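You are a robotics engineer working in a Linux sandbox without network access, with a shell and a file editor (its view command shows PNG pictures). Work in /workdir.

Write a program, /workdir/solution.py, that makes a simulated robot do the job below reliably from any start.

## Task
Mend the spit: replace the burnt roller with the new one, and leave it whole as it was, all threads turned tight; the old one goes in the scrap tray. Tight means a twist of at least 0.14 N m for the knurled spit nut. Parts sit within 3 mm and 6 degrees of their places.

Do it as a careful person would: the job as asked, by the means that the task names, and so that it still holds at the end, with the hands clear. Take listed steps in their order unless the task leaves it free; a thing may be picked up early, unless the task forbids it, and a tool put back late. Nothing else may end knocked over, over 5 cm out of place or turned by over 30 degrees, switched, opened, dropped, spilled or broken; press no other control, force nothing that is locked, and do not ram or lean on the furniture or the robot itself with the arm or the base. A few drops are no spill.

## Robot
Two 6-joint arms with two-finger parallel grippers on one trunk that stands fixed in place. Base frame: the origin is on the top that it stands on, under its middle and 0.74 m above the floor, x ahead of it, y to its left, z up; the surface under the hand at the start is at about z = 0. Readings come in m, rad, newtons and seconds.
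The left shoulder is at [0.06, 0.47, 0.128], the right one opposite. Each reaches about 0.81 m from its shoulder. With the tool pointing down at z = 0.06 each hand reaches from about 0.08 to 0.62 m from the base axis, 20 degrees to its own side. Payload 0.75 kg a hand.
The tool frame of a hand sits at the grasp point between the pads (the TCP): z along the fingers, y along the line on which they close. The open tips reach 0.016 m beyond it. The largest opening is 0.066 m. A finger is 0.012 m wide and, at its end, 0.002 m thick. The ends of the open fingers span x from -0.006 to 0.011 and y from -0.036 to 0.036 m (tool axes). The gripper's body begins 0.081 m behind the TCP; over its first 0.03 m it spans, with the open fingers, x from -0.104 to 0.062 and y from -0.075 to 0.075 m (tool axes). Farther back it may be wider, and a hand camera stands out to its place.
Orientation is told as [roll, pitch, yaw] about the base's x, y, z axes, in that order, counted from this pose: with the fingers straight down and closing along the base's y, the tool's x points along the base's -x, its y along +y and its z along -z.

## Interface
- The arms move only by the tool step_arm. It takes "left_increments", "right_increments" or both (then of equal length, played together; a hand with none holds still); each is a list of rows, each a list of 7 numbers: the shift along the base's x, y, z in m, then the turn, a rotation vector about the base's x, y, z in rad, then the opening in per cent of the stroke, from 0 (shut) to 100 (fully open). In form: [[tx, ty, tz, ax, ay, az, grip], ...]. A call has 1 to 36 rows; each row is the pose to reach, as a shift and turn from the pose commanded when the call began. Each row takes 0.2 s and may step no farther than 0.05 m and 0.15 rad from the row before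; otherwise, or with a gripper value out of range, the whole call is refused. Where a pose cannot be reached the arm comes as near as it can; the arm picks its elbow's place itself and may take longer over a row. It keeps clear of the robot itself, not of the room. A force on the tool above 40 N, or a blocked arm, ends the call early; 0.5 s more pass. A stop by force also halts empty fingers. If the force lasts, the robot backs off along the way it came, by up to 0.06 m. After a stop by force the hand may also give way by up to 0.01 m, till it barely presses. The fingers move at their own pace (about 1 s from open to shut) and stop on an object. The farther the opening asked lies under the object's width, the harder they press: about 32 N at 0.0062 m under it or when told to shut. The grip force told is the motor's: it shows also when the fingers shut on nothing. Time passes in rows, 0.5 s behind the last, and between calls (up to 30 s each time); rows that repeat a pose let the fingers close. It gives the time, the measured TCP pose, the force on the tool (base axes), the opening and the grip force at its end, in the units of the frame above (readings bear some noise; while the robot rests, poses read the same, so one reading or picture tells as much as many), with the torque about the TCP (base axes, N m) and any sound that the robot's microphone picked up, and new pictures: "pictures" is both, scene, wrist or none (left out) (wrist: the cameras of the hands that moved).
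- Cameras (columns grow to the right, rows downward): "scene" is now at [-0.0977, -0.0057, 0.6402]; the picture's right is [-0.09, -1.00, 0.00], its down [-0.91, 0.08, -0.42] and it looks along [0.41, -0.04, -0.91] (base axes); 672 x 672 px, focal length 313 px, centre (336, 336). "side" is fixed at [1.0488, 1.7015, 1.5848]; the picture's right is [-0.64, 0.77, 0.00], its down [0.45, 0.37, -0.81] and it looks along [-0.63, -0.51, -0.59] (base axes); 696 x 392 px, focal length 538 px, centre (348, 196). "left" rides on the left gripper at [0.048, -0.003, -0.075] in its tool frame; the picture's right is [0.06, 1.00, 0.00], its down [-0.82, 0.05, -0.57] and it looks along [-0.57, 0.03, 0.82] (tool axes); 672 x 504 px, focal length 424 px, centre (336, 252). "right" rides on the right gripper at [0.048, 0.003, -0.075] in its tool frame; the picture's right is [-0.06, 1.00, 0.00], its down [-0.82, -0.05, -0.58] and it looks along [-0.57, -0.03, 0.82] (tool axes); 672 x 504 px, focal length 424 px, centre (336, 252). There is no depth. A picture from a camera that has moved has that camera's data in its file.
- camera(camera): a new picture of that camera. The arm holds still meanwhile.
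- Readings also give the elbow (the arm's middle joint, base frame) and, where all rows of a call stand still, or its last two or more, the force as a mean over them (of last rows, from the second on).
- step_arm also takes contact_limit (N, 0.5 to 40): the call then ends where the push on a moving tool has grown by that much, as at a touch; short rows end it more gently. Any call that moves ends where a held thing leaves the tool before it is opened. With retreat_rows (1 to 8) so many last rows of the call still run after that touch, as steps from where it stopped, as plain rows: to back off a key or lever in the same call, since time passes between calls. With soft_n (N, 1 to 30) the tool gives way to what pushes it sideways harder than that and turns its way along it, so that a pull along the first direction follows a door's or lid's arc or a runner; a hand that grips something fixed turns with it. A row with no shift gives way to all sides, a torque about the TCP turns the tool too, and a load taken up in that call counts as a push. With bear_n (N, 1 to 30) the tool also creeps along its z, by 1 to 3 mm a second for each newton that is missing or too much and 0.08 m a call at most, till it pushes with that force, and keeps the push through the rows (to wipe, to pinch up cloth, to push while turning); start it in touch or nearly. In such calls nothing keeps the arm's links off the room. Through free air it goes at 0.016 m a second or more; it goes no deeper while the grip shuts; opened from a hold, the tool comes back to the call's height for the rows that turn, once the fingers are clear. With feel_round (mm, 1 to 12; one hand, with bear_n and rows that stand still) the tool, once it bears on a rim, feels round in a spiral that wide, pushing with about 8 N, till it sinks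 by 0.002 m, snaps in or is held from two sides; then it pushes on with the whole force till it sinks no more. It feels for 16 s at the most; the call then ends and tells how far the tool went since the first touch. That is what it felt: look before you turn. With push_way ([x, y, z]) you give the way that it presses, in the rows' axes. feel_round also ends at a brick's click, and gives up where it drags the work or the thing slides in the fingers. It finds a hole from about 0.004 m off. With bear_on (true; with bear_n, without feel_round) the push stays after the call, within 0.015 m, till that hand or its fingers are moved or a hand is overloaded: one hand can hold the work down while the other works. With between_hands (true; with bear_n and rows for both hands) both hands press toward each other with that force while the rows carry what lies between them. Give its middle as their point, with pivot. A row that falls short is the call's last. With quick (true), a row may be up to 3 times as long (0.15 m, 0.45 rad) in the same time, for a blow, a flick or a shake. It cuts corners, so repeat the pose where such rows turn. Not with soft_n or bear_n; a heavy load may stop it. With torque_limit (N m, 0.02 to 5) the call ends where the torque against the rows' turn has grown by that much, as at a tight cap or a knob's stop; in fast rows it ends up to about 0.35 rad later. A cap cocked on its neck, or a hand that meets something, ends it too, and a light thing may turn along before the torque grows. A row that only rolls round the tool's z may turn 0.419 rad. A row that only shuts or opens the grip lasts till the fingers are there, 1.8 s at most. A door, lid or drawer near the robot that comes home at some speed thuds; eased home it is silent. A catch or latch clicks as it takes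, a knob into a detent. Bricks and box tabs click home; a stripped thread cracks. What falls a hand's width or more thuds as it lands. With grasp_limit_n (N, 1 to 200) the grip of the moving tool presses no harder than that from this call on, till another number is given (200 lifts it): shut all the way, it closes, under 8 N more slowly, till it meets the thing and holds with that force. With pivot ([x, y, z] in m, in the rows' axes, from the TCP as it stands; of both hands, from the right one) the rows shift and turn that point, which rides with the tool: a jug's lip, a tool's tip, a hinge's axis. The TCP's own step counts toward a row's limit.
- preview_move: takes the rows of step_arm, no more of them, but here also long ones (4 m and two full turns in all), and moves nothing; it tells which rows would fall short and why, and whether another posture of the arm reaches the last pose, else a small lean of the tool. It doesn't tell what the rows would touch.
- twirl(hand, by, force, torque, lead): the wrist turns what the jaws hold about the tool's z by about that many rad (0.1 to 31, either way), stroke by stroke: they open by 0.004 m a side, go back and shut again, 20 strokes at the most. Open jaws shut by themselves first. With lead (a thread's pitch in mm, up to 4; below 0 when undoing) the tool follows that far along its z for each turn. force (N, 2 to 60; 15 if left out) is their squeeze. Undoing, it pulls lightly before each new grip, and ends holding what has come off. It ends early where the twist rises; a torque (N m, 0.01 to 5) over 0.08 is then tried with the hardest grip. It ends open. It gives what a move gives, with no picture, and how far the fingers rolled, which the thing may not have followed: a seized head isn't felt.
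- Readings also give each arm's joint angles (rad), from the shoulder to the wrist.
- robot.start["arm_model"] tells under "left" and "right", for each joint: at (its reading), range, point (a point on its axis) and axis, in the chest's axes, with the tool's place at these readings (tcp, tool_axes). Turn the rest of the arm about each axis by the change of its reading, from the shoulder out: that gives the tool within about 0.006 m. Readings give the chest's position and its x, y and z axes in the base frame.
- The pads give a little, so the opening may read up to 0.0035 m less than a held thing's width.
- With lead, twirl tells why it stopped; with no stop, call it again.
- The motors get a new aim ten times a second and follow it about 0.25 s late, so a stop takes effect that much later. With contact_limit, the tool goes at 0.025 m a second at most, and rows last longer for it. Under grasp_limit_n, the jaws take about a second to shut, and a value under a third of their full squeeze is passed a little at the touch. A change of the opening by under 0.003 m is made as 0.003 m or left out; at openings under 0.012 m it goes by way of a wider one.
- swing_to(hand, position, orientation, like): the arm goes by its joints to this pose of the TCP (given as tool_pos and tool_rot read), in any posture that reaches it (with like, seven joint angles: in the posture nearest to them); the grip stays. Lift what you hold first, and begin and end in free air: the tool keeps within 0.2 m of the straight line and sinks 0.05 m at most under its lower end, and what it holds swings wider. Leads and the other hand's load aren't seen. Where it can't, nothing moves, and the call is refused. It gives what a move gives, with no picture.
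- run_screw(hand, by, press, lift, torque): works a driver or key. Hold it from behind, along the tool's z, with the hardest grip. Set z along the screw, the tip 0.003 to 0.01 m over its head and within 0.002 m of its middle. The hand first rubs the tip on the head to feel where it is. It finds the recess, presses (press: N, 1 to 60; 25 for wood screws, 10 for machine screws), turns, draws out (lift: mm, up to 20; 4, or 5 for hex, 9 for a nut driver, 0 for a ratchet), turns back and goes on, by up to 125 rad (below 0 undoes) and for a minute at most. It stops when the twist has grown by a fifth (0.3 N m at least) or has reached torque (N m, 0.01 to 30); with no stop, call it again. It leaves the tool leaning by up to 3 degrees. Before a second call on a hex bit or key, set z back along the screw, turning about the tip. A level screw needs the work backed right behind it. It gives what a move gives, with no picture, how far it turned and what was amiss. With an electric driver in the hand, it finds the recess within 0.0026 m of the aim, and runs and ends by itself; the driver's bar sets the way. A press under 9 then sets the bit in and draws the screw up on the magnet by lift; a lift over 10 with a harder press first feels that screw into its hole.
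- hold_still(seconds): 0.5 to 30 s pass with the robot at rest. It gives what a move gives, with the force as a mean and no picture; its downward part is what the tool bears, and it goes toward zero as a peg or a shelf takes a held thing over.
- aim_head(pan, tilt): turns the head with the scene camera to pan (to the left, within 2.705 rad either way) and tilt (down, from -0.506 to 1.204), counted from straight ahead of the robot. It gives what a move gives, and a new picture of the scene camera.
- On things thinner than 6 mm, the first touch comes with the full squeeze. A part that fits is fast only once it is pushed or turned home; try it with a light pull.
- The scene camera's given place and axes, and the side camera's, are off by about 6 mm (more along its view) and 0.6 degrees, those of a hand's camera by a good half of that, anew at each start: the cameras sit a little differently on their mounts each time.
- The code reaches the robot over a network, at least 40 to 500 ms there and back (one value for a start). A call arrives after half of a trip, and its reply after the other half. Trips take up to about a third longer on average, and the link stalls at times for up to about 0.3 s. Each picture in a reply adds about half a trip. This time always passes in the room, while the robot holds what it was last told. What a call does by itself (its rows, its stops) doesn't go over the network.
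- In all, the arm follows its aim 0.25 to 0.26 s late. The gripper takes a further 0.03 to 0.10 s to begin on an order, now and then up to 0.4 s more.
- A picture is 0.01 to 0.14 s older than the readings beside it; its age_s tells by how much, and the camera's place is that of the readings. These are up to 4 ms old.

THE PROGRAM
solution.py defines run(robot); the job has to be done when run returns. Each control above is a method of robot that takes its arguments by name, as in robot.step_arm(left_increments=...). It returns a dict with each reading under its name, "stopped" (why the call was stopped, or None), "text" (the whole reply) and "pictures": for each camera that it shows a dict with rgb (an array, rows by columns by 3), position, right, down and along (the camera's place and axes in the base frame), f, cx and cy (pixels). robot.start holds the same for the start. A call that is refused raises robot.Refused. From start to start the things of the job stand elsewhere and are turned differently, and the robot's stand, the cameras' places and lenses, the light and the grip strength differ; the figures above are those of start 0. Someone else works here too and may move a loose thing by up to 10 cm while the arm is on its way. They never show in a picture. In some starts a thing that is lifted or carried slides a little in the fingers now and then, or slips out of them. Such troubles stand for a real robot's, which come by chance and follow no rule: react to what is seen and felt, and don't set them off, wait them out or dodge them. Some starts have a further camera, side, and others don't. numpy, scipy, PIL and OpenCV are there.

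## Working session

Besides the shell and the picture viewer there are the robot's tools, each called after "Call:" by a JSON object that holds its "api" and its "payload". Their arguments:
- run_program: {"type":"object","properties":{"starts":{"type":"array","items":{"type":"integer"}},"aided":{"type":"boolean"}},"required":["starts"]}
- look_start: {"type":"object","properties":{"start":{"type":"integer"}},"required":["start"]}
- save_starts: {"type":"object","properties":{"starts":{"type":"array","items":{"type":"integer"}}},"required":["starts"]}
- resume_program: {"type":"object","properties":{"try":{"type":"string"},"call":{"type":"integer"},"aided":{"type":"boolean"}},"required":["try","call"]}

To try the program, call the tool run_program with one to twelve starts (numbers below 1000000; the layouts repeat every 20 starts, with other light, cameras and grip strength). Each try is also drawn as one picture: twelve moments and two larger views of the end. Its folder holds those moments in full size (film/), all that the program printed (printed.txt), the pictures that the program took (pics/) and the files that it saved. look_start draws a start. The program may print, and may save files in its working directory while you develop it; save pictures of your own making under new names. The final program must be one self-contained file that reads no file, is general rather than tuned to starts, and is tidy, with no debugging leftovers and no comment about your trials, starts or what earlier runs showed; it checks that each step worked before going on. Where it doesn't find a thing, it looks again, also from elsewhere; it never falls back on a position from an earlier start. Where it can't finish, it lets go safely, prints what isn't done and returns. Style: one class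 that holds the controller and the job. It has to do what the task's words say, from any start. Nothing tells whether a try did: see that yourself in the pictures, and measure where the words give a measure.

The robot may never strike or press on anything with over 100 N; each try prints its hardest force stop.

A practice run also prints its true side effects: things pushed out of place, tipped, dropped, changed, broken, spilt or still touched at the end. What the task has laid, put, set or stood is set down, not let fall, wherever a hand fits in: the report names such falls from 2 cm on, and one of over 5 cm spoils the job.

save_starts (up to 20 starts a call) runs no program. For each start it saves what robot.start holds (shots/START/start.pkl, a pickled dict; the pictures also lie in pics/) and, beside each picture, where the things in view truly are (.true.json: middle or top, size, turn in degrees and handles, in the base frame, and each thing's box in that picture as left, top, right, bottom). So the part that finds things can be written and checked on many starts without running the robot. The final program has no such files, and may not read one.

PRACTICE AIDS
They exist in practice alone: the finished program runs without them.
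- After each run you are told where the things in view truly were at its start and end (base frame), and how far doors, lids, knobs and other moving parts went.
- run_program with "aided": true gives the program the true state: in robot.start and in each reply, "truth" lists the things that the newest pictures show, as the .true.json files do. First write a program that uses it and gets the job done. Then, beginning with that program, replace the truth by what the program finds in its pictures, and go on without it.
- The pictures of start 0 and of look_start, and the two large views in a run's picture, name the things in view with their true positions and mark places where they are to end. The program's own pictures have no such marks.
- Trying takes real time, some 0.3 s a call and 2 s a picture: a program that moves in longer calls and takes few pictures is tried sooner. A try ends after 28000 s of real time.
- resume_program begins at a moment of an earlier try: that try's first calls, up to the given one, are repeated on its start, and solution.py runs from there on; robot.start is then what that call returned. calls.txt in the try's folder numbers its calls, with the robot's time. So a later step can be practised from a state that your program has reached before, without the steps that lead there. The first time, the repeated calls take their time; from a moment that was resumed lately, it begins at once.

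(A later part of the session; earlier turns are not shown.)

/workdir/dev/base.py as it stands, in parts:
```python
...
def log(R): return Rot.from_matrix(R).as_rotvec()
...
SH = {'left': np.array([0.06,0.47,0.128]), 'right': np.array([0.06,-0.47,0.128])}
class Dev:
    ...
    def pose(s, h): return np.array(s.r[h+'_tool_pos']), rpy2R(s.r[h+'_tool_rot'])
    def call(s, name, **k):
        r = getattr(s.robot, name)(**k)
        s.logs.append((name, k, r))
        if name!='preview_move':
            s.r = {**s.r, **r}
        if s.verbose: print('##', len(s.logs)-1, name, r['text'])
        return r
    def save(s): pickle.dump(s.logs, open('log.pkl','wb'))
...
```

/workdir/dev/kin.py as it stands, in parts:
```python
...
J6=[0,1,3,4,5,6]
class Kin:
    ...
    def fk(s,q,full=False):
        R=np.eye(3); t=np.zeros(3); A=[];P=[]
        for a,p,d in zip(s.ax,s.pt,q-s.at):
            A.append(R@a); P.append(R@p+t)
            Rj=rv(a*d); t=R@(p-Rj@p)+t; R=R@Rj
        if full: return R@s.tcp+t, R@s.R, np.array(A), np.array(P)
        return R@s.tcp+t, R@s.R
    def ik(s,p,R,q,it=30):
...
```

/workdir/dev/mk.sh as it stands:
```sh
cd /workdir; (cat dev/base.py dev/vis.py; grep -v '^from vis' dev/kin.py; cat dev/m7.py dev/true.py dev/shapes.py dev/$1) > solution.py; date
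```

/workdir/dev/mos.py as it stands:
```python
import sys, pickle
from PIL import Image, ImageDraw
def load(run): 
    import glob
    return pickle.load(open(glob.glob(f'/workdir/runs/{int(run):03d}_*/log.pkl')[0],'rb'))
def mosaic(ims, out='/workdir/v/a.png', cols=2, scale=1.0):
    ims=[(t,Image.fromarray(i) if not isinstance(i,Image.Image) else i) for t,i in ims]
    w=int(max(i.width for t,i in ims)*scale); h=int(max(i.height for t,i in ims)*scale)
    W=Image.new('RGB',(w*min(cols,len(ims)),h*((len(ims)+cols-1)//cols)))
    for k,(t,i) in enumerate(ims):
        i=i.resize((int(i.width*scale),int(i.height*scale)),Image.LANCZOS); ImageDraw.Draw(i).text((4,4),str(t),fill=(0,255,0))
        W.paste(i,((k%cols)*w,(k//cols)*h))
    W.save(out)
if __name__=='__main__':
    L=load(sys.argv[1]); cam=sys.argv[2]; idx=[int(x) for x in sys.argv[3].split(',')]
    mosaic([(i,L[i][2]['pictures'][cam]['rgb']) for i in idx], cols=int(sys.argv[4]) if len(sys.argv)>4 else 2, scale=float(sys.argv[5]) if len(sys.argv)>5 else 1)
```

```bash
cd /workdir; cut -c1-200 runs/011_start7/printed.txt | head -70; python3 dev/mos.py 11 left 6,8,13,18,21,23 3 0.75
```

```text
         knurled spit nut [0.253, 0.089, 0.205] yaw 5.0 tilt 0 [0.198, 0.212]
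         spit spindle [0.253, 0.089, 0.121] yaw 5.0 tilt 0 [0.016, 0.226]
         end disc [0.253, 0.089, 0.193] yaw 4.0 tilt 0 [0.189, 0.197]
[2] t=59.5 roll p=[254.6  84.9 214.3] z=[-0.   0.4] F=[0.9, -3.7, 0.6] T=[-0.18, -0.03, -0.18] w=0.0268 gf=33.3 None
         knurled spit nut [0.253, 0.089, 0.205] yaw 10.0 tilt 0 [0.198, 0.212]
         spit spindle [0.253, 0.089, 0.121] yaw 10.0 tilt 0 [0.016, 0.226]
         end disc [0.253, 0.089, 0.193] yaw 9.0 tilt 0 [0.189, 0.197]
[3] t=60.5 roll p=[254.9  84.7 214.3] z=[0.2 0.4] F=[5.9, -13.5, 4.4] T=[0.13, 0.24, -0.06] w=0.026 gf=32.7 None
         knurled spit nut [0.253, 0.089, 0.205] yaw 9.0 tilt 0 [0.198, 0.212]
         spit spindle [0.253, 0.089, 0.121] yaw 9.0 tilt 0 [0.016, 0.226]
         end disc [0.253, 0.089, 0.193] yaw 9.0 tilt 0 [0.189, 0.197]
[4] t=61.9 roll p=[254.8  84.9 214.5] z=[0.6 0.6] F=[2.2, -1.5, -0.1] T=[-0.37, 0.07, -0.26] w=0.0256 gf=32.9 None
         knurled spit nut [0.252, 0.089, 0.205] yaw 24.0 tilt 0 [0.198, 0.212]
         spit spindle [0.253, 0.089, 0.121] yaw 10.0 tilt 0 [0.016, 0.226]
         end disc [0.253, 0.089, 0.193] yaw 9.0 tilt 0 [0.189, 0.197]
[5] t=64.1 roll p=[253.4  87.3 218.5] z=[1.6 2.1] F=[-1.6, 3.4, -6.9] T=[-0.09, 0.09, -0.05] w=0.0258 gf=33.0 None
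         knurled spit nut [0.251, 0.091, 0.208] yaw 81.0 tilt 1 [0.201, 0.215]
         spit spindle [0.252, 0.09, 0.124] yaw 7.0 tilt 1 [0.019, 0.23]
         end disc [0.252, 0.09, 0.196] yaw 7.0 tilt 1 [0.192, 0.201]
[6] t=66.5 roll p=[249.9  88.3 219.8] z=[2.  3.6] F=[-5.8, 11.6, -11.0] T=[-0.21, 0.33, -0.08] w=0.0258 gf=33.0 None
         knurled spit nut [0.249, 0.091, 0.209] yaw 150.0 tilt 1 [0.202, 0.216]
         spit spindle [0.251, 0.09, 0.125] yaw 6.0 tilt 1 [0.019, 0.231]
         end disc [0.25, 0.091, 0.197] yaw 6.0 tilt 1 [0.192, 0.202]
[8] t=71.0 back p=[255.4  86.2 220.2] z=[2.8 4.4] F=[3.9, -7.4, 3.1] T=[0.2, 0.11, -0.01] w=0.0408 gf=0.1 None
     see  [254.2  87.7 214.7] axis [ 0.1 -0.1] in tool [-1.8  0.2  5.5] 0.85
[9] t=73.0 grip p=[254.3  85.9 219.6] z=[2.6 4.3] F=[0.0, -1.3, 0.6] T=[-0.24, -0.09, 0.0] w=0.0268 gf=18.1 None
[10] t=75.0 roll p=[249.9  87.6 222.3] z=[1.6 6.4] F=[-5.7, 9.2, -7.4] T=[-0.07, 0.25, -0.01] w=0.0262 gf=18.4 None
         knurled spit nut [0.249, 0.092, 0.206] yaw -48.0 tilt 2 [0.198, 0.213]
         spit spindle [0.251, 0.09, 0.121] yaw 5.0 tilt 2 [0.015, 0.227]
         end disc [0.249, 0.092, 0.193] yaw 5.0 tilt 2 [0.189, 0.198]
[11] t=77.1 roll p=[251.9  87.2 224.1] z=[0.8 8.1] F=[-3.7, 9.2, -5.3] T=[-0.05, 0.13, -0.07] w=0.0261 gf=17.5 None
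         knurled spit nut [0.251, 0.093, 0.206] yaw 113.0 tilt 2 [0.199, 0.214]
         spit spindle [0.252, 0.091, 0.121] yaw 5.0 tilt 2 [0.015, 0.227]
         end disc [0.251, 0.093, 0.193] yaw 5.0 tilt 2 [0.189, 0.198]
[13] t=81.6 back p=[254.7  85.5 219.7] z=[1.2 9. ] F=[2.8, -8.6, 4.9] T=[0.24, 0.04, -0.01] w=0.0411 gf=0.0 None
     see  [254.4  87.3 215.1] axis [ 0. -0.] in tool [-1.  -0.5  4.9] 0.88
[14] t=83.3 grip p=[254.3  85.1 219. ] z=[1.  8.9] F=[4.7, -11.6, 7.0] T=[0.14, 0.14, 0.04] w=0.0271 gf=18.5 None
[15] t=85.8 roll p=[250.5  86.8 222.2] z=[ 0.4 10.7] F=[-6.0, 11.6, -7.5] T=[-0.28, 0.09, -0.07] w=0.0262 gf=18.7 None
         knurled spit nut [0.25, 0.092, 0.207] yaw -84.0 tilt 2 [0.2, 0.215]
         spit spindle [0.251, 0.091, 0.121] yaw 5.0 tilt 2 [0.015, 0.227]
         end disc [0.25, 0.092, 0.193] yaw 5.0 tilt 2 [0.189, 0.198]
[16] t=87.8 roll p=[252.7  87.1 224.4] z=[-0.2 11.9] F=[-3.1, 4.1, -1.7] T=[0.09, 0.3, -0.04] w=0.0261 gf=18.3 None
         knurled spit nut [0.251, 0.094, 0.208] yaw 78.0 tilt 2 [0.2, 0.215]
         spit spindle [0.252, 0.091, 0.121] yaw 5.0 tilt 2 [0.015, 0.227]
         end disc [0.251, 0.094, 0.193] yaw 5.0 tilt 2 [0.189, 0.198]
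[18] t=92.4 back p=[254.5  85.2 218.8] z=[-0.  12.9] F=[3.3, -9.6, 3.7] T=[0.04, -0.05, 0.01] w=0.0409 gf=0.0 None
     see  [254.3  87.1 214.6] axis [ 0.2 -0.2] in tool [-0.7 -0.6  4.5] 0.83
[19] t=94.2 grip p=[254.2  85.2 218.1] z=[-0.1 12.8] F=[2.1, -7.3, 2.4] T=[0.08, 0.07, 0.02] w=0.0271 gf=19.0 None
[20] t=96.9 roll p=[250.3  86.4 221.8] z=[-1.  15.1] F=[-6.9, 11.1, -8.4] T=[-0.21, 0.13, -0.09] w=0.0266 gf=20.6 None
         knurled spit nut [0.25, 0.092, 0.208] yaw -121.0 tilt 1 [0.201, 0.216]
         spit spindle [0.251, 0.09, 0.121] yaw 5.0 tilt 1 [0.015, 0.228]
         end disc [0.25, 0.091, 0.193] yaw 5.0 tilt 1 [0.189, 0.198]
[21] t=99.5 roll p=[253.4  86.4 223.8] z=[-1.8 16.5] F=[-3.7, 7.1, -6.0] T=[-0.23, 0.07, -0.12] w=0.026 gf=18.5 None
         knurled spit nut [0.252, 0.094, 0.209] yaw 41.0 tilt 2 [0.201, 0.216]
         spit spindle [0.252, 0.091, 0.121] yaw 5.0 tilt 2 [0.015, 0.227]
         end disc [0.252, 0.093, 0.193] yaw 5.0 tilt 2 [0.189, 0.198]
[23] t=104.2 back p=[258.4  85.7 219.3] z=[-0.9 17.4] F=[9.4, -19.0, 11.9] T=[0.03, 0.08, 0.18] w=0.0409 gf=0.1 None
     see  [251.3  88.6 216.4] axis [ 0.3 -1. ] in tool [-6.4  3.4  3.8] 0.39
[24] t=105.8 grip p=[255.5  85.8 219.3] z=[-1.4 17.5] F=[3.5, -8.1, 3.8] T=[-0.11, -0.1, 0.0] w=0.0276 gf=19.8 None
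[25] t=108.3 roll p=[252.6  87.8 224.6] z=[-1.9 18.8] F=[-7.0, 13.8, -4.5] T=[-0.29, 0.2, -0.11] w=0.0266 gf=18.2 None
         knurled spit nut [0.253, 0.09, 0.209] yaw -161.0 tilt 1 [0.202, 0.216]
         spit spindle [0.253, 0.09, 0.121] yaw 7.0 tilt 1 [0.016, 0.226]
         end disc [0.253, 0.091, 0.193] yaw -45.0 tilt 1 [0.189, 0.197]
[26] t=110.6 roll p=[240.4  79.8 223.3] z=[-2.5 19.1] F=[0.1, -7.0, 4.0] T=[0.12, 0.16, 0.02] w=0.0 gf=26.0 stopped in row 5 (left hand): the held thing left the tool; the commanded pose is now the me
         knurled spit nut [0.257, 0.092, 0.209] yaw -154.0 tilt 2 [0.202, 0.217]
         spit spindle [0.255, 0.09, 0.121] yaw 5.0 tilt 2 [0.015, 0.228]
         end disc [0.257, 0.091, 0.193] yaw -47.0 tilt 2 [0.189, 0.198]
```

View /workdir/v/a.png

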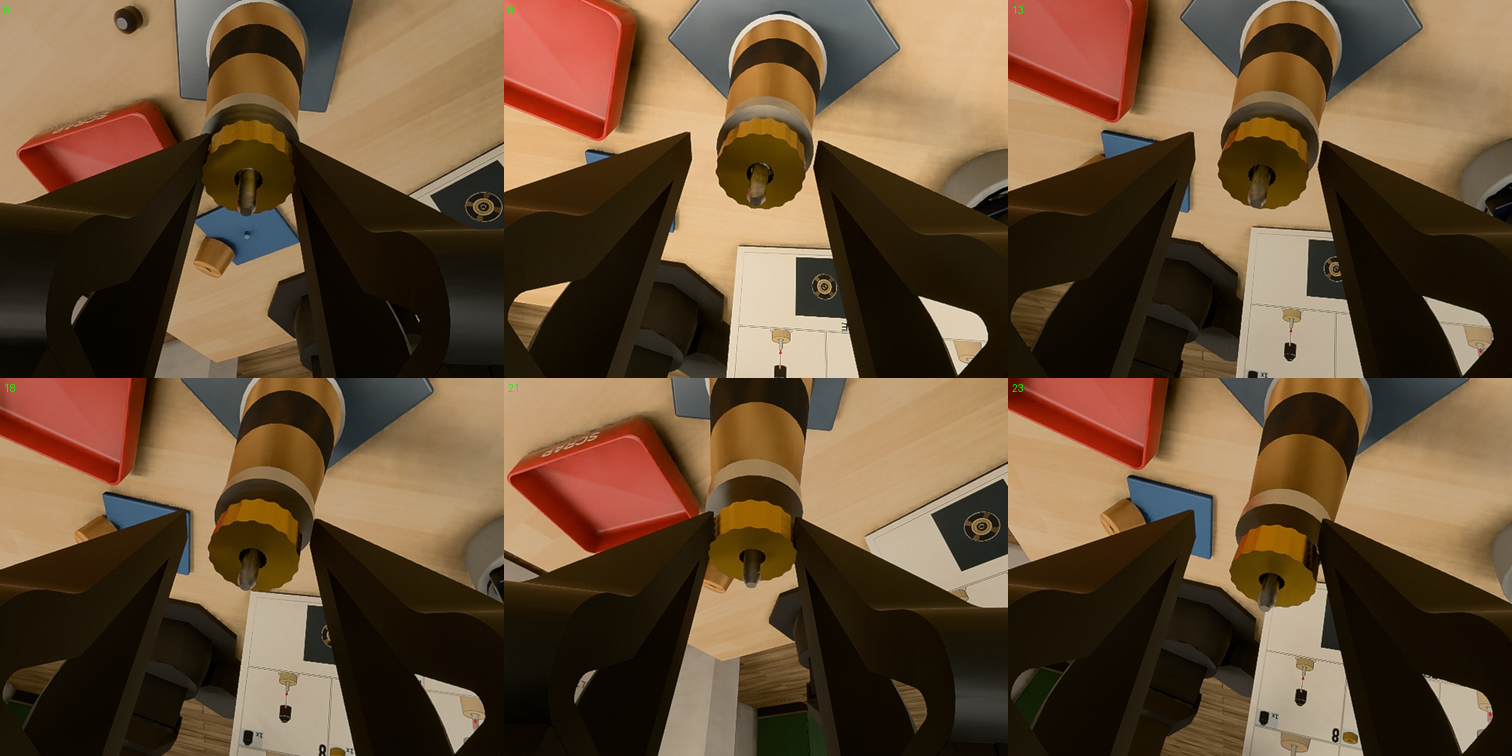

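```bash
cd /workdir; cat > dev/e10.py <<'E'
def run(robot):
    d=Dev(robot); K={h:Kin(robot.start['arm_model'][h],np.array(robot.start['chest position'])) for h in SH}
    cmd={h:d.pose(h) for h in SH}
    def q(h): return K[h].ik(*d.pose(h),np.array(d.r[h+'_joint angles'])[J6])
    def go(qs):
        k={}; n=1
        T={h:K[h].fk(qs[h]) for h in SH}
        for h in SH: n=max(n,int(np.ceil(np.linalg.norm(T[h][0]-cmd[h][0])/.03)),int(np.ceil(np.linalg.norm(log(T[h][1]@cmd[h][1].T))/.12)))
        for h in SH:
            dp=T[h][0]-cmd[h][0]; w=log(T[h][1]@cmd[h][1].T)
            k[h+'_increments']=[[*map(float,dp*i/n),*map(float,w*i/n),100.] for i in range(1,n+1)]; cmd[h]=T[h]
        d.call('step_arm',**k)
        print(d.r['time_s'],*[((qs[h]-q(h))*1e3).round(1) for h in SH])
    try:
        b={'left':np.array([.3,.1,1.0,0,1.85,0]),'right':np.array([-.3,.1,1.0,0,1.85,0])}
        go(b)
        for s in (1,-1,1,-1): go({h:b[h]+s*.06*np.array([1,1,1,1,-1,1]) for h in SH})
        for s in (1,-1,1,-1): go({h:b[h]+s*.06*np.array([1,1,-1,1,1,1]) for h in SH})
        print('small')
        for i in range(14): go({h:b[h]+(-.06+.004*i)*np.array([1,1,-1,1,1,1]) for h in SH})
    finally:
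        d.save()
E
sh dev/mk.sh e10.py
```

```text
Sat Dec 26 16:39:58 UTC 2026
```

Call:
{"api": "run_program", "payload": {"starts": [7,1,3,5,27,21]}}

```text
start 7: the program ran to its end; ended at 23 s after 23 calls; force stops 0; side effects: none; picture: runs/012_start7/film.png
truly, at the start (base frame, m): spit stand middle [0.253, 0.089, 0.03], turned 5.0 degrees; spit spindle middle [0.253, 0.089, 0.121], turned 5.0 degrees; large roller middle [0.253, 0.089, 0.109], turned 5.0 degrees; new roller middle [0.263, 0.371, 0.024], turned -127.0 degrees; small roller middle [0.253, 0.089, 0.173], turned 5.0 degrees; end disc middle [0.253, 0.089, 0.193], turned 5.0 degrees; knurled spit nut middle [0.253, 0.089, 0.205], turned 5.0 degrees; spit end cap middle [0.253, 0.089, 0.225], turned 5.0 degrees; burnt roller middle [0.253, 0.089, 0.141], turned 5.0 degrees; cone spit scrap top [0.381, 0.257, 0.004], turned 28.0 degrees; roller board middle [0.225, 0.327, 0.01], turned 42.0 degrees; scrap tray middle [0.381, 0.257, 0.018], turned 28.0 degrees
truly, at the end (base frame, m): spit stand middle [0.253, 0.089, 0.03], turned 5.0 degrees; spit spindle middle [0.253, 0.089, 0.121], turned 5.0 degrees; large roller middle [0.253, 0.089, 0.109], turned 5.0 degrees; new roller middle [0.263, 0.371, 0.024], turned -127.0 degrees; small roller middle [0.253, 0.089, 0.173], turned 5.0 degrees; end disc middle [0.253, 0.089, 0.193], turned 5.0 degrees; knurled spit nut middle [0.253, 0.089, 0.205], turned 5.0 degrees; spit end cap middle [0.253, 0.089, 0.225], turned 5.0 degrees; burnt roller middle [0.253, 0.089, 0.141], turned 5.0 degrees; cone spit scrap top [0.381, 0.257, 0.004], turned 28.0 degrees; scrap tray middle [0.381, 0.257, 0.018], turned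 28.0 degrees; roller board middle [0.225, 0.327, 0.01], turned 42.0 degrees
2.0 [  2.9  11.8 -24.1  -6.9   1.9  -3.3] [ -4.7  11.6 -25.4   2.    9.4   1.6]
3.0 [ 9.3 11.9 -3.7 -5.7  2.6  5.2] [ 3.8  9.6 -1.2  4.1  2.2  3. ]
4.3 [  3.3 -29.   -6.5 -17.1   0.7   3.1] [ -2.4 -34.7  -3.7  -2.9   0.    2.4]
5.7 [ 9.7 12.8 -3.4 -3.9  3.3  8.1] [ 2.3 11.9 -4.2  7.1  2.7  4.2]
7.0 [  8.2 -28.9  -7.  -16.    1.2   3.4] [ -3.5 -26.7 -14.7  -5.9   6.4  -5.9]
8.3 [ 7.7  8.1 -6.9 -5.1  4.2  6.2] [ 2.7  9.5 -5.5  3.1  4.3  4.1]
9.5 [  4.5 -29.9   9.5 -15.9  -9.3   0. ] [ -7.5 -31.1   8.    0.5  -3.3  -6.4]
10.6 [  8.2   8.6 -16.9  -2.3   7.5   8.8] [  3.4   8.3 -16.1   7.8   9.7   8.6]
11.8 [ -0.4 -26.9   3.9  -8.7  -4.3   0.5] [ -2.6 -27.    0.3  -1.    1.6  -1.2]
small
12.6 [ -0.1 -26.7   3.5  -6.7  -4.    1.2] [ -1.3 -26.7  -0.5   0.7   2.3   0.4]
13.3 [  5.  -22.9  -0.   -7.   -0.5   5.3] [  3.  -23.8  -3.9   2.9   2.6   4.5]
14.1 [  8.7 -18.6  -5.6 -11.4   4.3   8.1] [  2.8 -18.9  -8.5   5.9   8.    3.2]
15.1 [  9.1 -14.2  -8.6  -7.9   6.6   5.6] [  2.4 -14.6 -12.5   7.3   9.4   5.4]
15.9 [  8.3  -9.2 -13.9  -4.7   6.6   5. ] [  3.8 -10.  -14.9   2.8   7.7   5.2]
16.8 [ 10.7  -7.3 -12.4 -10.5   4.7   5.4] [ -0.3  -6.1 -18.5   7.   11.9  -0.6]
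17.5 [  8.3  -0.4 -17.7  -7.2   8.9   2.9] [  3.1  -3.6 -19.5   2.2  12.   -0. ]
18.3 [ 10.7   2.8 -18.2  -9.5   6.9   2.1] [  3.4   1.7 -14.1   2.8   8.2   4.7]
19.1 [ 10.8   5.6 -18.1 -10.7   8.8   5. ] [  4.7   5.6 -15.8   0.7   6.7   2.9]
19.8 [  8.4   9.9 -21.7  -8.4  12.    7.2] [  1.8   8.9 -18.3   3.4  10.6  -1.1]
20.6 [  8.8   6.8 -15.3  -5.6   4.5   3.7] [  2.    5.5 -10.6   5.6   4.2   1.9]
21.3 [  5.5   9.8 -17.5  -2.1   7.6   0.4] [  0.3   9.1 -15.4   8.2   9.4   2.9]
22.1 [  8.    6.2 -12.2  -4.7   1.8   5.3] [ -0.6   6.2 -11.2   4.2   5.8  -0.8]
22.9 [  7.7   5.6 -13.7 -10.2   3.7   2.6] [  2.1   6.5 -12.8   3.5   5.   -0.1]

start 1: the program ran to its end; ended at 25 s after 23 calls; force stops 0; side effects: none; picture: runs/012_start1/film.png
truly, at the start (base frame, m): spit stand middle [0.14, 0.057, 0.03], turned 55.0 degrees; spit spindle middle [0.14, 0.057, 0.121], turned 55.0 degrees; large roller middle [0.14, 0.057, 0.109], turned 55.0 degrees; new roller middle [0.149, 0.272, 0.026], turned -9.0 degrees; small roller middle [0.14, 0.057, 0.173], turned 55.0 degrees; end disc middle [0.14, 0.057, 0.193], turned 55.0 degrees; knurled spit nut middle [0.14, 0.057, 0.205], turned 55.0 degrees; spit end cap middle [0.14, 0.057, 0.225], turned 55.0 degrees; burnt roller middle [0.14, 0.057, 0.141], turned 55.0 degrees; cone spit scrap top [0.308, 0.181, 0.004], turned 41.0 degrees; scrap tray middle [0.308, 0.181, 0.018], turned 41.0 degrees; roller board middle [0.166, 0.235, 0.01], turned 45.0 degrees
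truly, at the end (base frame, m): spit stand middle [0.14, 0.057, 0.03], turned 55.0 degrees; spit spindle middle [0.14, 0.057, 0.121], turned 55.0 degrees; large roller middle [0.14, 0.057, 0.109], turned 55.0 degrees; new roller middle [0.149, 0.272, 0.026], turned -9.0 degrees; small roller middle [0.14, 0.057, 0.173], turned 55.0 degrees; end disc middle [0.14, 0.057, 0.193], turned 55.0 degrees; knurled spit nut middle [0.14, 0.057, 0.205], turned 55.0 degrees; spit end cap middle [0.14, 0.057, 0.225], turned 55.0 degrees; burnt roller middle [0.14, 0.057, 0.141], turned 55.0 degrees; cone spit scrap top [0.308, 0.181, 0.004], turned 41.0 degrees; scrap tray middle [0.308, 0.181, 0.018], turned 41.0 degrees
2.0 [  3.1  11.3 -11.3  -9.2  -5.1  -2.7] [ -2.5   8.4 -21.3  -0.9   7.2   4.8]
3.1 [ 8.5 11.9 -0.4 -5.9 -4.5  4. ] [ 1.9  8.2 -0.3  5.3  0.5  1.1]
4.5 [  3.4 -35.6   9.8 -21.1  -4.2   0.1] [ -3.7 -28.5  -9.1   0.4   2.1   2. ]
6.0 [10.2  7.6  0.4 -6.6 -3.2  8.6] [ 4.8  3.3  7.4  1.3 -6.3  4.7]
7.5 [  4.5 -21.1 -17.5 -21.5   5.6   1.7] [ -4.9 -29.7 -11.6  -0.1   6.5  -1.5]
8.7 [  7.9  14.2 -10.5  -4.8   6.9   5.8] [ 0.2  7.6 -3.   3.1 -1.5  1.2]
10.0 [  3.5 -27.6   7.  -16.4  -5.    0.7] [ -2.3 -33.5  13.6  -3.7  -6.7  -2.1]
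11.2 [  7.2   9.6 -11.4  -7.7   1.4   6.7] [  3.7   7.7 -19.7   5.3  10.1   2. ]
12.5 [  4.3 -34.9  19.3 -18.5 -18.    3.6] [ -2.2 -20.9 -11.9  -2.7   8.5   0.3]
small
13.3 [  6.  -32.8  16.6 -18.6 -15.4   3.2] [ -0.8 -18.7 -15.4  -2.1  12.    1.5]
14.4 [  8.1 -27.9   8.3 -12.6  -7.9   7.6] [  1.7 -13.5 -20.6   1.8  16.    6. ]
15.2 [  7.  -24.3   3.1  -9.1  -2.7   4.5] [  3.1 -10.  -19.    3.1   9.3   5.6]
16.1 [ 10.3 -19.6  -0.8  -7.9  -0.7   7.2] [  1.4  -5.6 -20.7   5.8  10.2   2. ]
16.9 [ 11.7 -13.8  -7.1  -7.9   4.6   9.6] [  0.5  -2.7 -21.2   6.8  12.3   0.6]
17.9 [ 10.3 -10.6  -8.   -8.2   0.8   5.7] [  1.2   3.  -25.3   1.2  13.2   0.4]
18.7 [ 13.2  -7.4  -4.2 -12.5  -4.6   8.9] [  1.7   5.3 -18.7   4.3   9.3   4. ]
19.6 [10.  -2.9 -7.9 -8.1  0.7 10.8] [  3.4   8.2 -20.    3.1  11.3   2.6]
20.4 [ 10.2   1.9 -13.7  -9.    5.2   7.9] [  2.9   8.6 -17.7   5.2   9.3   2. ]
21.3 [ 4.9  5.2 -5.6 -4.5 -4.4  1.2] [ 0.8  5.2 -9.7  6.7  3.6  3.7]
22.3 [ 6.   8.9 -8.3 -4.9  0.6  5.1] [  3.    4.6 -10.7   3.4   4.9   2.2]
23.2 [ 9.3  0.4  4.9 -8.9 -7.3  6.5] [ -1.5   4.7 -13.2   8.8   8.2   0.3]
24.0 [ 7.2  4.7  0.5 -6.1 -3.3  6.2] [ -2.7   4.  -10.3   6.5   5.8  -1.3]
24.9 [ 7.6  0.5  2.6 -7.  -6.4  3.4] [  1.8   4.5 -11.5   5.1   5.5   2.8]

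start 3: the program ran to its end; ended at 25 s after 23 calls; force stops 0; side effects: none; picture: runs/012_start3/film.png
truly, at the start (base frame, m): spit stand middle [0.211, 0.019, 0.03], turned 63.0 degrees; spit spindle middle [0.211, 0.019, 0.121], turned 63.0 degrees; large roller middle [0.211, 0.019, 0.109], turned 63.0 degrees; new roller middle [0.158, 0.295, 0.026], turned 161.0 degrees; small roller middle [0.211, 0.019, 0.173], turned 63.0 degrees; end disc middle [0.211, 0.019, 0.193], turned 63.0 degrees; knurled spit nut middle [0.211, 0.019, 0.205], turned 63.0 degrees; spit end cap middle [0.211, 0.019, 0.225], turned 63.0 degrees; burnt roller middle [0.211, 0.019, 0.141], turned 63.0 degrees; cone spit scrap top [0.34, 0.194, 0.004], turned 43.0 degrees; scrap tray middle [0.34, 0.194, 0.018], turned 43.0 degrees; roller board middle [0.167, 0.266, 0.01], turned 35.0 degrees
truly, at the end (base frame, m): spit stand middle [0.211, 0.019, 0.03], turned 63.0 degrees; spit spindle middle [0.211, 0.019, 0.121], turned 63.0 degrees; large roller middle [0.211, 0.019, 0.109], turned 63.0 degrees; new roller middle [0.158, 0.295, 0.026], turned 161.0 degrees; small roller middle [0.211, 0.019, 0.173], turned 63.0 degrees; end disc middle [0.211, 0.019, 0.193], turned 63.0 degrees; knurled spit nut middle [0.211, 0.019, 0.205], turned 63.0 degrees; spit end cap middle [0.211, 0.019, 0.225], turned 63.0 degrees; burnt roller middle [0.211, 0.019, 0.141], turned 63.0 degrees; cone spit scrap top [0.34, 0.194, 0.004], turned 43.0 degrees; scrap tray middle [0.34, 0.194, 0.018], turned 43.0 degrees
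2.3 [  7.6  10.5  -7.5 -17.  -12.5   2.3] [ -7.   15.3 -24.5   0.8   6.7   2.1]
3.3 [ 13.7   3.   17.3 -12.  -15.4   6.9] [ -3.2  19.7 -16.2   5.3   9.3  -3.2]
4.8 [  9.4 -26.    5.1 -24.7 -13.4   2.1] [ -5.6 -30.9  -3.5  -0.8   0.4  -6.8]
6.4 [ 5.3  7.1 12.4 -7.6 -6.4  2.3] [ 0.8  6.3 10.5  7.4 -8.3  0.3]
7.9 [  9.1 -22.8 -16.8 -23.   11.5   5.3] [ -8.4 -30.  -12.5  -1.2  10.4  -7.2]
9.2 [ 16.9   9.1  -3.  -12.6  -6.6   7.1] [  3.1   6.4 -11.7   4.7   8.7   0.4]
10.4 [ 11.2 -21.4   9.7 -21.8 -14.8  10.2] [ -3.8 -19.1 -10.   -5.7   1.5  -3.2]
11.7 [ 15.6  21.5 -22.4  -7.9   2.2   8.1] [  4.2  14.4 -26.9   6.4  11.6   3.1]
13.1 [ 14.3 -30.7  18.3 -19.1 -10.   10.7] [  1.5 -22.   -2.6  -7.1   0.3   1.7]
small
13.9 [ 14.8 -29.9  16.9 -19.2  -9.4  11.1] [  1.6 -21.9  -2.1  -6.1  -0.3   2.1]
14.8 [ 18.8 -25.5  12.5 -15.2  -5.3  15.1] [  1.4 -16.6  -8.1  -0.6   4.1   0.3]
15.6 [ 20.5 -22.4  10.3 -20.9  -3.   14.8] [  3.1 -13.6  -9.7   2.4   6.6   3.8]
16.4 [ 18.8 -18.1   6.7 -17.   -2.   11.3] [  3.4  -8.9 -11.3   0.4   7.    2.1]
17.4 [ 17.5 -13.3   1.  -16.8   2.6  13.2] [  2.5  -5.3 -10.5   3.9   7.1  -0.6]
18.3 [ 17.6  -9.8   1.9 -19.3  -5.4  10.2] [ 4.  -1.5 -8.   4.8  5.7  3.4]
19.1 [ 14.8  -5.6   1.7 -15.9  -2.6   7.4] [ 5.2  2.7 -7.7  0.8  6.8 -0. ]
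20.0 [ 11.7  -1.   -0.3 -10.9  -4.2   7.8] [ 5.5  4.5 -9.7  0.1  4.7  2.5]
20.8 [ 11.4   1.5  -0.7 -12.9  -2.6   5.2] [  2.8   6.4 -11.5   2.7   5.5   3.6]
21.7 [ 13.    7.3  -7.  -11.1   1.8   9.2] [  0.8   9.  -15.6   6.    8.7   1.6]
22.6 [12.6  6.4 -2.8 -9.  -6.6  8.6] [  1.3   6.4 -10.6   7.9   3.2   2. ]
23.4 [ 17.8   5.6  -0.3 -20.5  -5.7  13.6] [  2.7   9.5 -14.    3.6   7.2  -0.6]
24.3 [ 15.5   9.7  -4.4 -15.2  -1.7  11.8] [  4.4   7.1 -10.6   3.4   5.2   3.1]
25.1 [ 15.2   6.3  -0.7 -13.9  -5.1   8.9] [ 0.6  4.8 -7.3  8.2  2.  -1.2]

start 5: the program ran to its end; ended at 30 s after 23 calls; force stops 0; side effects: none; picture: runs/012_start5/film.png
truly, at the start (base frame, m): spit stand middle [0.195, -0.008, 0.03], turned -3.0 degrees; spit spindle middle [0.195, -0.008, 0.121], turned -3.0 degrees; large roller middle [0.195, -0.008, 0.109], turned -3.0 degrees; new roller middle [0.15, 0.299, 0.026], turned -46.0 degrees; small roller middle [0.195, -0.008, 0.173], turned -3.0 degrees; end disc middle [0.195, -0.008, 0.193], turned -3.0 degrees; knurled spit nut middle [0.195, -0.008, 0.205], turned -3.0 degrees; spit end cap middle [0.195, -0.008, 0.225], turned -3.0 degrees; burnt roller middle [0.195, -0.008, 0.141], turned -3.0 degrees; cone spit scrap top [0.331, 0.234, 0.004], turned 45.0 degrees; scrap tray middle [0.331, 0.234, 0.018], turned 45.0 degrees; roller board middle [0.176, 0.261, 0.01], turned 44.0 degrees
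truly, at the end (base frame, m): spit stand middle [0.195, -0.008, 0.03], turned -3.0 degrees; spit spindle middle [0.195, -0.008, 0.121], turned -3.0 degrees; large roller middle [0.195, -0.008, 0.109], turned -3.0 degrees; new roller middle [0.15, 0.299, 0.026], turned -46.0 degrees; small roller middle [0.195, -0.008, 0.173], turned -3.0 degrees; end disc middle [0.195, -0.008, 0.193], turned -3.0 degrees; knurled spit nut middle [0.195, -0.008, 0.205], turned -3.0 degrees; spit end cap middle [0.195, -0.008, 0.225], turned -3.0 degrees; burnt roller middle [0.195, -0.008, 0.141], turned -3.0 degrees; cone spit scrap top [0.331, 0.234, 0.004], turned 45.0 degrees; scrap tray middle [0.331, 0.234, 0.018], turned 45.0 degrees
2.4 [  2.8  13.6  -8.3 -12.1 -10.5  -4.8] [ -2.1  12.3 -23.7  -2.8   9.    2.8]
3.7 [  9.1   9.2  10.5  -9.5 -13.7   5.1] [ 5.7  4.1  2.3  2.9 -2.   8.2]
5.4 [ 10.6 -39.6  15.4 -20.7 -11.4   9.7] [  5.  -26.8 -10.6  -9.6   8.2   7. ]
7.1 [ 13.3  11.2   3.1 -10.6  -5.4   7.7] [  3.   13.9 -17.1   3.9   7.9   2.4]
8.7 [ 12.  -28.   -4.9 -20.5  -1.9   7.8] [ -1.3 -22.5 -17.5  -4.5   8.4  -3.4]
10.2 [ 18.4  14.9 -14.  -13.3   0.7   7. ] [ 4.9  2.4 -5.2  0.3  4.1  5.3]
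11.7 [ 13.8 -26.6   8.1 -25.   -7.   13.8] [  0.4 -28.8   5.   -5.9   1.4  -4.3]
13.2 [ 17.8   8.9 -11.7 -12.5   2.3   8.8] [ 4.3  0.8 -7.   2.6  5.6  4.5]
14.7 [  9.1 -31.1  20.2 -21.7 -16.6  10.3] [ -2.4 -27.6   6.6  -4.2  -3.3  -1.5]
small
15.8 [  9.3 -30.9  20.2 -21.7 -16.9  10.5] [ -2.  -27.4   6.3  -4.3  -3.2  -1.1]
16.8 [ 13.2 -25.1  14.  -16.1 -10.4  11.8] [  0.2 -20.8  -3.7   0.7   4.3   3.1]
17.9 [ 17.3 -21.9  11.6 -15.  -10.4  15.4] [  1.4 -17.4  -6.5  -2.4   7.1   0.9]
18.9 [ 15.6 -15.6   4.8 -13.5  -4.4  11.2] [  0.4 -11.7 -12.7   2.8  11.3   0.3]
20.1 [ 16.9 -12.1   1.3 -21.4  -5.1  11.9] [  0.3  -8.4 -14.7   5.3  11.8   2.1]
21.2 [ 13.6  -7.8  -1.9 -11.2  -3.2   8.4] [  2.7  -3.  -14.1   3.9   6.6   2.8]
22.4 [ 15.4  -4.1   2.5 -13.5  -7.6  11.8] [  3.1   0.1 -13.6   3.2   7.5  -0.6]
23.5 [ 12.5  -0.2  -0.6 -13.   -2.8   7.2] [  5.6   4.7 -17.4  -0.1  10.5   2.2]
24.5 [ 15.4   3.9  -3.6 -17.9  -3.2   8. ] [ -0.6   7.6 -16.5   3.7  11.3  -1.7]
25.7 [ 13.3   7.5  -6.1 -14.7   0.7  10.7] [  1.3   3.9 -12.2   3.7   7.5  -2.5]
26.7 [ 15.    8.3  -6.6 -14.1  -0.7  11.6] [  3.3   3.8 -12.9  -0.9   7.2   1.5]
27.8 [ 12.3   6.7  -3.7 -11.   -3.2   6. ] [  0.6   5.3 -11.6   4.9   7.3   2.4]
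28.9 [ 12.8   8.5  -7.  -11.   -2.8   8.5] [  2.1   4.5 -12.6   5.4   6.1   3.1]
29.9 [ 13.4  11.  -10.3 -14.1   1.    5.3] [  5.1   8.7 -16.4  -2.6   9.5   2.1]

start 27: the program ran to its end; ended at 32 s after 23 calls; force stops 0; side effects: none; picture: runs/012_start27/film.png
truly, at the start (base frame, m): spit stand middle [0.253, 0.089, 0.03], turned 5.0 degrees; spit spindle middle [0.253, 0.089, 0.121], turned 5.0 degrees; large roller middle [0.253, 0.089, 0.109], turned 5.0 degrees; new roller middle [0.263, 0.371, 0.024], turned -127.0 degrees; small roller middle [0.253, 0.089, 0.173], turned 5.0 degrees; end disc middle [0.253, 0.089, 0.193], turned 5.0 degrees; knurled spit nut middle [0.253, 0.089, 0.205], turned 5.0 degrees; spit end cap middle [0.253, 0.089, 0.225], turned 5.0 degrees; burnt roller middle [0.253, 0.089, 0.141], turned 5.0 degrees; cone spit scrap top [0.381, 0.257, 0.004], turned 28.0 degrees; roller board middle [0.225, 0.327, 0.01], turned 42.0 degrees; scrap tray middle [0.381, 0.257, 0.018], turned 28.0 degrees
truly, at the end (base frame, m): spit stand middle [0.253, 0.089, 0.03], turned 5.0 degrees; spit spindle middle [0.253, 0.089, 0.121], turned 5.0 degrees; large roller middle [0.253, 0.089, 0.109], turned 5.0 degrees; new roller middle [0.263, 0.371, 0.024], turned -127.0 degrees; small roller middle [0.253, 0.089, 0.173], turned 5.0 degrees; end disc middle [0.253, 0.089, 0.193], turned 5.0 degrees; knurled spit nut middle [0.253, 0.089, 0.205], turned 5.0 degrees; spit end cap middle [0.253, 0.089, 0.225], turned 5.0 degrees; burnt roller middle [0.253, 0.089, 0.141], turned 5.0 degrees; cone spit scrap top [0.381, 0.257, 0.004], turned 28.0 degrees; scrap tray middle [0.381, 0.257, 0.018], turned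 28.0 degrees; roller board middle [0.225, 0.327, 0.01], turned 42.0 degrees
2.2 [ -0.8   6.3 -12.6  -3.1  -5.9  -5.8] [ -2.3  10.2 -20.    2.5   4.5   4.1]
3.5 [ 8.9  7.6 -0.9 -3.6 -0.7  3.2] [ 0.9  6.8  3.   8.6 -1.2 -0.2]
5.3 [  2.2 -25.3 -14.7 -17.7   7.9  -5.2] [ -3.5 -29.4 -14.8  -4.2   7.5  -3.4]
7.2 [ 5.9 11.4 -5.  -6.8  0.7  3.6] [ 2.5 11.2 -6.3  3.8  6.6  5.7]
9.0 [  5.7 -28.6  -7.3 -20.    1.6  -4.2] [ -3.  -29.  -11.1  -4.    3.3  -3.7]
10.7 [ 5.8 -0.7 -1.3 -4.5 -1.9 -2.6] [ 2.1 10.3 -6.9  3.   2.9  3.2]
12.3 [  2.4 -33.3  10.9 -12.8  -9.1   0.7] [ -6.  -30.1   3.6  -2.2  -4.8  -3.4]
13.8 [  9.8   7.4 -16.   -5.2   3.2   3.3] [  5.   13.7 -27.3   5.3  14.9   3.5]
15.3 [  4.2 -28.4   9.5 -15.1  -8.4   4.8] [ -4.6 -28.2  -0.   -1.    3.1  -1.4]
small
16.4 [  5.5 -28.2   8.  -13.3  -7.    6.4] [ -2.8 -27.6  -1.5   0.6   3.1   0.7]
17.6 [  9.9 -23.3  -0.5  -8.5   0.7  10.9] [  2.2 -22.5  -6.5   2.3   8.1   5.1]
18.8 [  9.5 -19.2  -4.1  -6.7   3.9  11.1] [  5.  -18.7  -8.6   2.4   5.9   4.6]
20.0 [ 11.7 -15.1  -7.5 -12.7  -0.6   9.5] [  0.9 -13.7 -13.8   6.3  11.5  -0.5]
21.2 [  9.2 -10.6 -10.8  -8.4   2.9   7.2] [  1.3 -11.1 -14.4   6.1  11.1  -0.7]
22.4 [ 7.9 -6.3 -6.3 -7.3 -3.3  1.8] [  2.1  -6.7 -10.7  -1.8   6.4  -0.2]
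23.5 [ 8.7 -4.3 -3.3 -7.2 -3.5  3.8] [ -0.5  -1.5 -16.6   3.1  13.   -0.5]
24.7 [ 6.4  0.3 -6.5 -5.5  1.   7.9] [  1.8   2.  -17.6   1.9  12.2  -1.2]
26.0 [ 10.6   4.7 -10.8 -10.6   4.6   8.9] [  1.1   4.2 -17.6   5.2   9.    2.2]
27.1 [  7.8   3.8 -10.   -7.3   1.3   3.3] [  0.9   8.9 -21.9   6.4  13.2  -0.5]
28.3 [  5.3   5.5 -12.1  -1.9   5.6   1.3] [  2.6   6.  -13.5   5.5   6.6   2.2]
29.4 [  5.3   4.3 -11.4  -2.3   3.2   6.3] [  0.6   6.2 -13.5   1.3   8.2  -0.6]
30.5 [ 9.1  4.2 -9.7 -7.9  3.3  4.7] [  2.6   6.8 -15.5   1.4   8.6   1.5]
31.7 [  9.2   4.3 -10.2  -7.8   1.7   6.8] [ -0.6   9.8 -16.3   6.3  10.3  -3.2]

start 21: the program ran to its end; ended at 25 s after 23 calls; force stops 0; side effects: none; picture: runs/012_start21/film.png
truly, at the start (base frame, m): spit stand middle [0.14, 0.057, 0.03], turned 55.0 degrees; spit spindle middle [0.14, 0.057, 0.121], turned 55.0 degrees; large roller middle [0.14, 0.057, 0.109], turned 55.0 degrees; new roller middle [0.149, 0.272, 0.026], turned -9.0 degrees; small roller middle [0.14, 0.057, 0.173], turned 55.0 degrees; end disc middle [0.14, 0.057, 0.193], turned 55.0 degrees; knurled spit nut middle [0.14, 0.057, 0.205], turned 55.0 degrees; spit end cap middle [0.14, 0.057, 0.225], turned 55.0 degrees; burnt roller middle [0.14, 0.057, 0.141], turned 55.0 degrees; cone spit scrap top [0.308, 0.181, 0.004], turned 41.0 degrees; scrap tray middle [0.308, 0.181, 0.018], turned 41.0 degrees; roller board middle [0.166, 0.235, 0.01], turned 45.0 degrees
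truly, at the end (base frame, m): spit stand middle [0.14, 0.057, 0.03], turned 55.0 degrees; spit spindle middle [0.14, 0.057, 0.121], turned 55.0 degrees; large roller middle [0.14, 0.057, 0.109], turned 55.0 degrees; new roller middle [0.149, 0.272, 0.026], turned -9.0 degrees; small roller middle [0.14, 0.057, 0.173], turned 55.0 degrees; end disc middle [0.14, 0.057, 0.193], turned 55.0 degrees; knurled spit nut middle [0.14, 0.057, 0.205], turned 55.0 degrees; spit end cap middle [0.14, 0.057, 0.225], turned 55.0 degrees; burnt roller middle [0.14, 0.057, 0.141], turned 55.0 degrees; cone spit scrap top [0.308, 0.181, 0.004], turned 41.0 degrees; scrap tray middle [0.308, 0.181, 0.018], turned 41.0 degrees
2.0 [  4.4   5.  -11.   -4.3  -1.5  -0. ] [ -1.1   6.8 -19.1   1.6   9.    8.9]
3.1 [ 10.   -7.1  28.7  -1.9 -15.1   3.8] [ 2.5  2.  10.4  6.3 -3.7  1.7]
4.6 [  2.3 -32.8  -6.4 -16.5   4.8  -4.6] [-10.8 -32.  -10.1  -0.8   7.2  -7.5]
6.1 [ 8.6 11.  -4.6 -2.9  2.1  7.2] [-0.6  3.3  5.2  4.5  0.3  0.5]
7.6 [  2.1 -28.8  -3.4 -12.5  -2.9  -1.2] [ -4.1 -18.7 -22.8  -1.8   6.9  -3.2]
8.8 [  7.3  16.3 -16.5  -4.4   9.6   3.5] [  3.5  15.7 -19.9   5.7   5.2   7.7]
10.1 [  8.4 -27.8   0.1 -18.   -1.8   8. ] [ -0.4 -32.3  11.   -1.9  -5.5   4.1]
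11.6 [ 12.1  18.9 -21.6  -5.7   3.8   8.5] [-0.2 -1.7 -4.6  4.5  5.7  0.6]
12.8 [  6.3 -25.5   8.9 -16.6 -15.1   3.9] [ -3.9 -32.3   3.9  -3.2  -2.7   1.2]
small
13.7 [  7.1 -23.5   5.2 -14.7 -11.3   4. ] [ -3.4 -31.6   2.6  -1.2  -1.9   2. ]
14.6 [  7.7 -18.6  -3.4  -9.9  -3.8   4.7] [  0.5 -27.3  -1.4   2.2   1.6   3.9]
15.4 [  5.3 -15.5  -6.4  -4.5   0.8   2.6] [ -0.7 -24.   -4.1   4.9   4.7   4.6]
16.3 [  8.6 -10.8 -10.7  -5.4   6.1   3.8] [  2.6 -18.8  -5.4   3.4   4.3   4.9]
17.2 [  8.2  -6.1 -11.2  -3.7   4.9   9.1] [  1.7 -15.9  -6.6   3.    6.    0.3]
18.0 [  8.4  -1.7 -15.6  -8.5   9.2   4.4] [ -0.2 -12.1  -9.5   6.1   8.8  -0.7]
18.9 [  9.7   2.3 -17.4  -7.7   9.8   4.2] [  1.6  -6.4 -15.7   4.3  10.1   1. ]
19.9 [  7.4   5.7 -18.2  -7.1  11.9   4.3] [  1.7  -2.9 -13.3   2.9   6.    1.2]
20.7 [ 5.5  3.1 -5.8 -4.3 -1.2  1.6] [  0.5   0.3 -15.1   3.7   8.3   0.4]
21.6 [ 3.3  5.5 -8.4 -1.   2.8 -0.6] [  1.2   4.9 -19.1   4.5  13.3  -0.7]
22.6 [  7.    8.1 -10.4 -10.    6.    2.9] [ 4.2 -0.6 -4.6  3.1  1.3  4.4]
23.5 [ 9.7  6.7 -9.5 -8.3  5.4  3.1] [ 0.1  3.4 -9.   6.5  5.6  6.2]
24.4 [  9.    7.6 -10.9  -7.5   4.9   2.6] [ 0.9  2.8 -7.8  7.6  1.   4.6]
25.3 [ 9.6  7.8 -9.9 -9.2  2.6  2.9] [  2.1   6.6 -11.3  -0.3   5.4   2.6]
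```

```bash
cd /workdir; ls runs
```

```text
002_start0
003_start0
004_start0
005_start7
006_start7
007_start7
008_start7
009_start7
010_start7
011_start7
012_start1
012_start21
012_start27
012_start3
012_start5
012_start7
```

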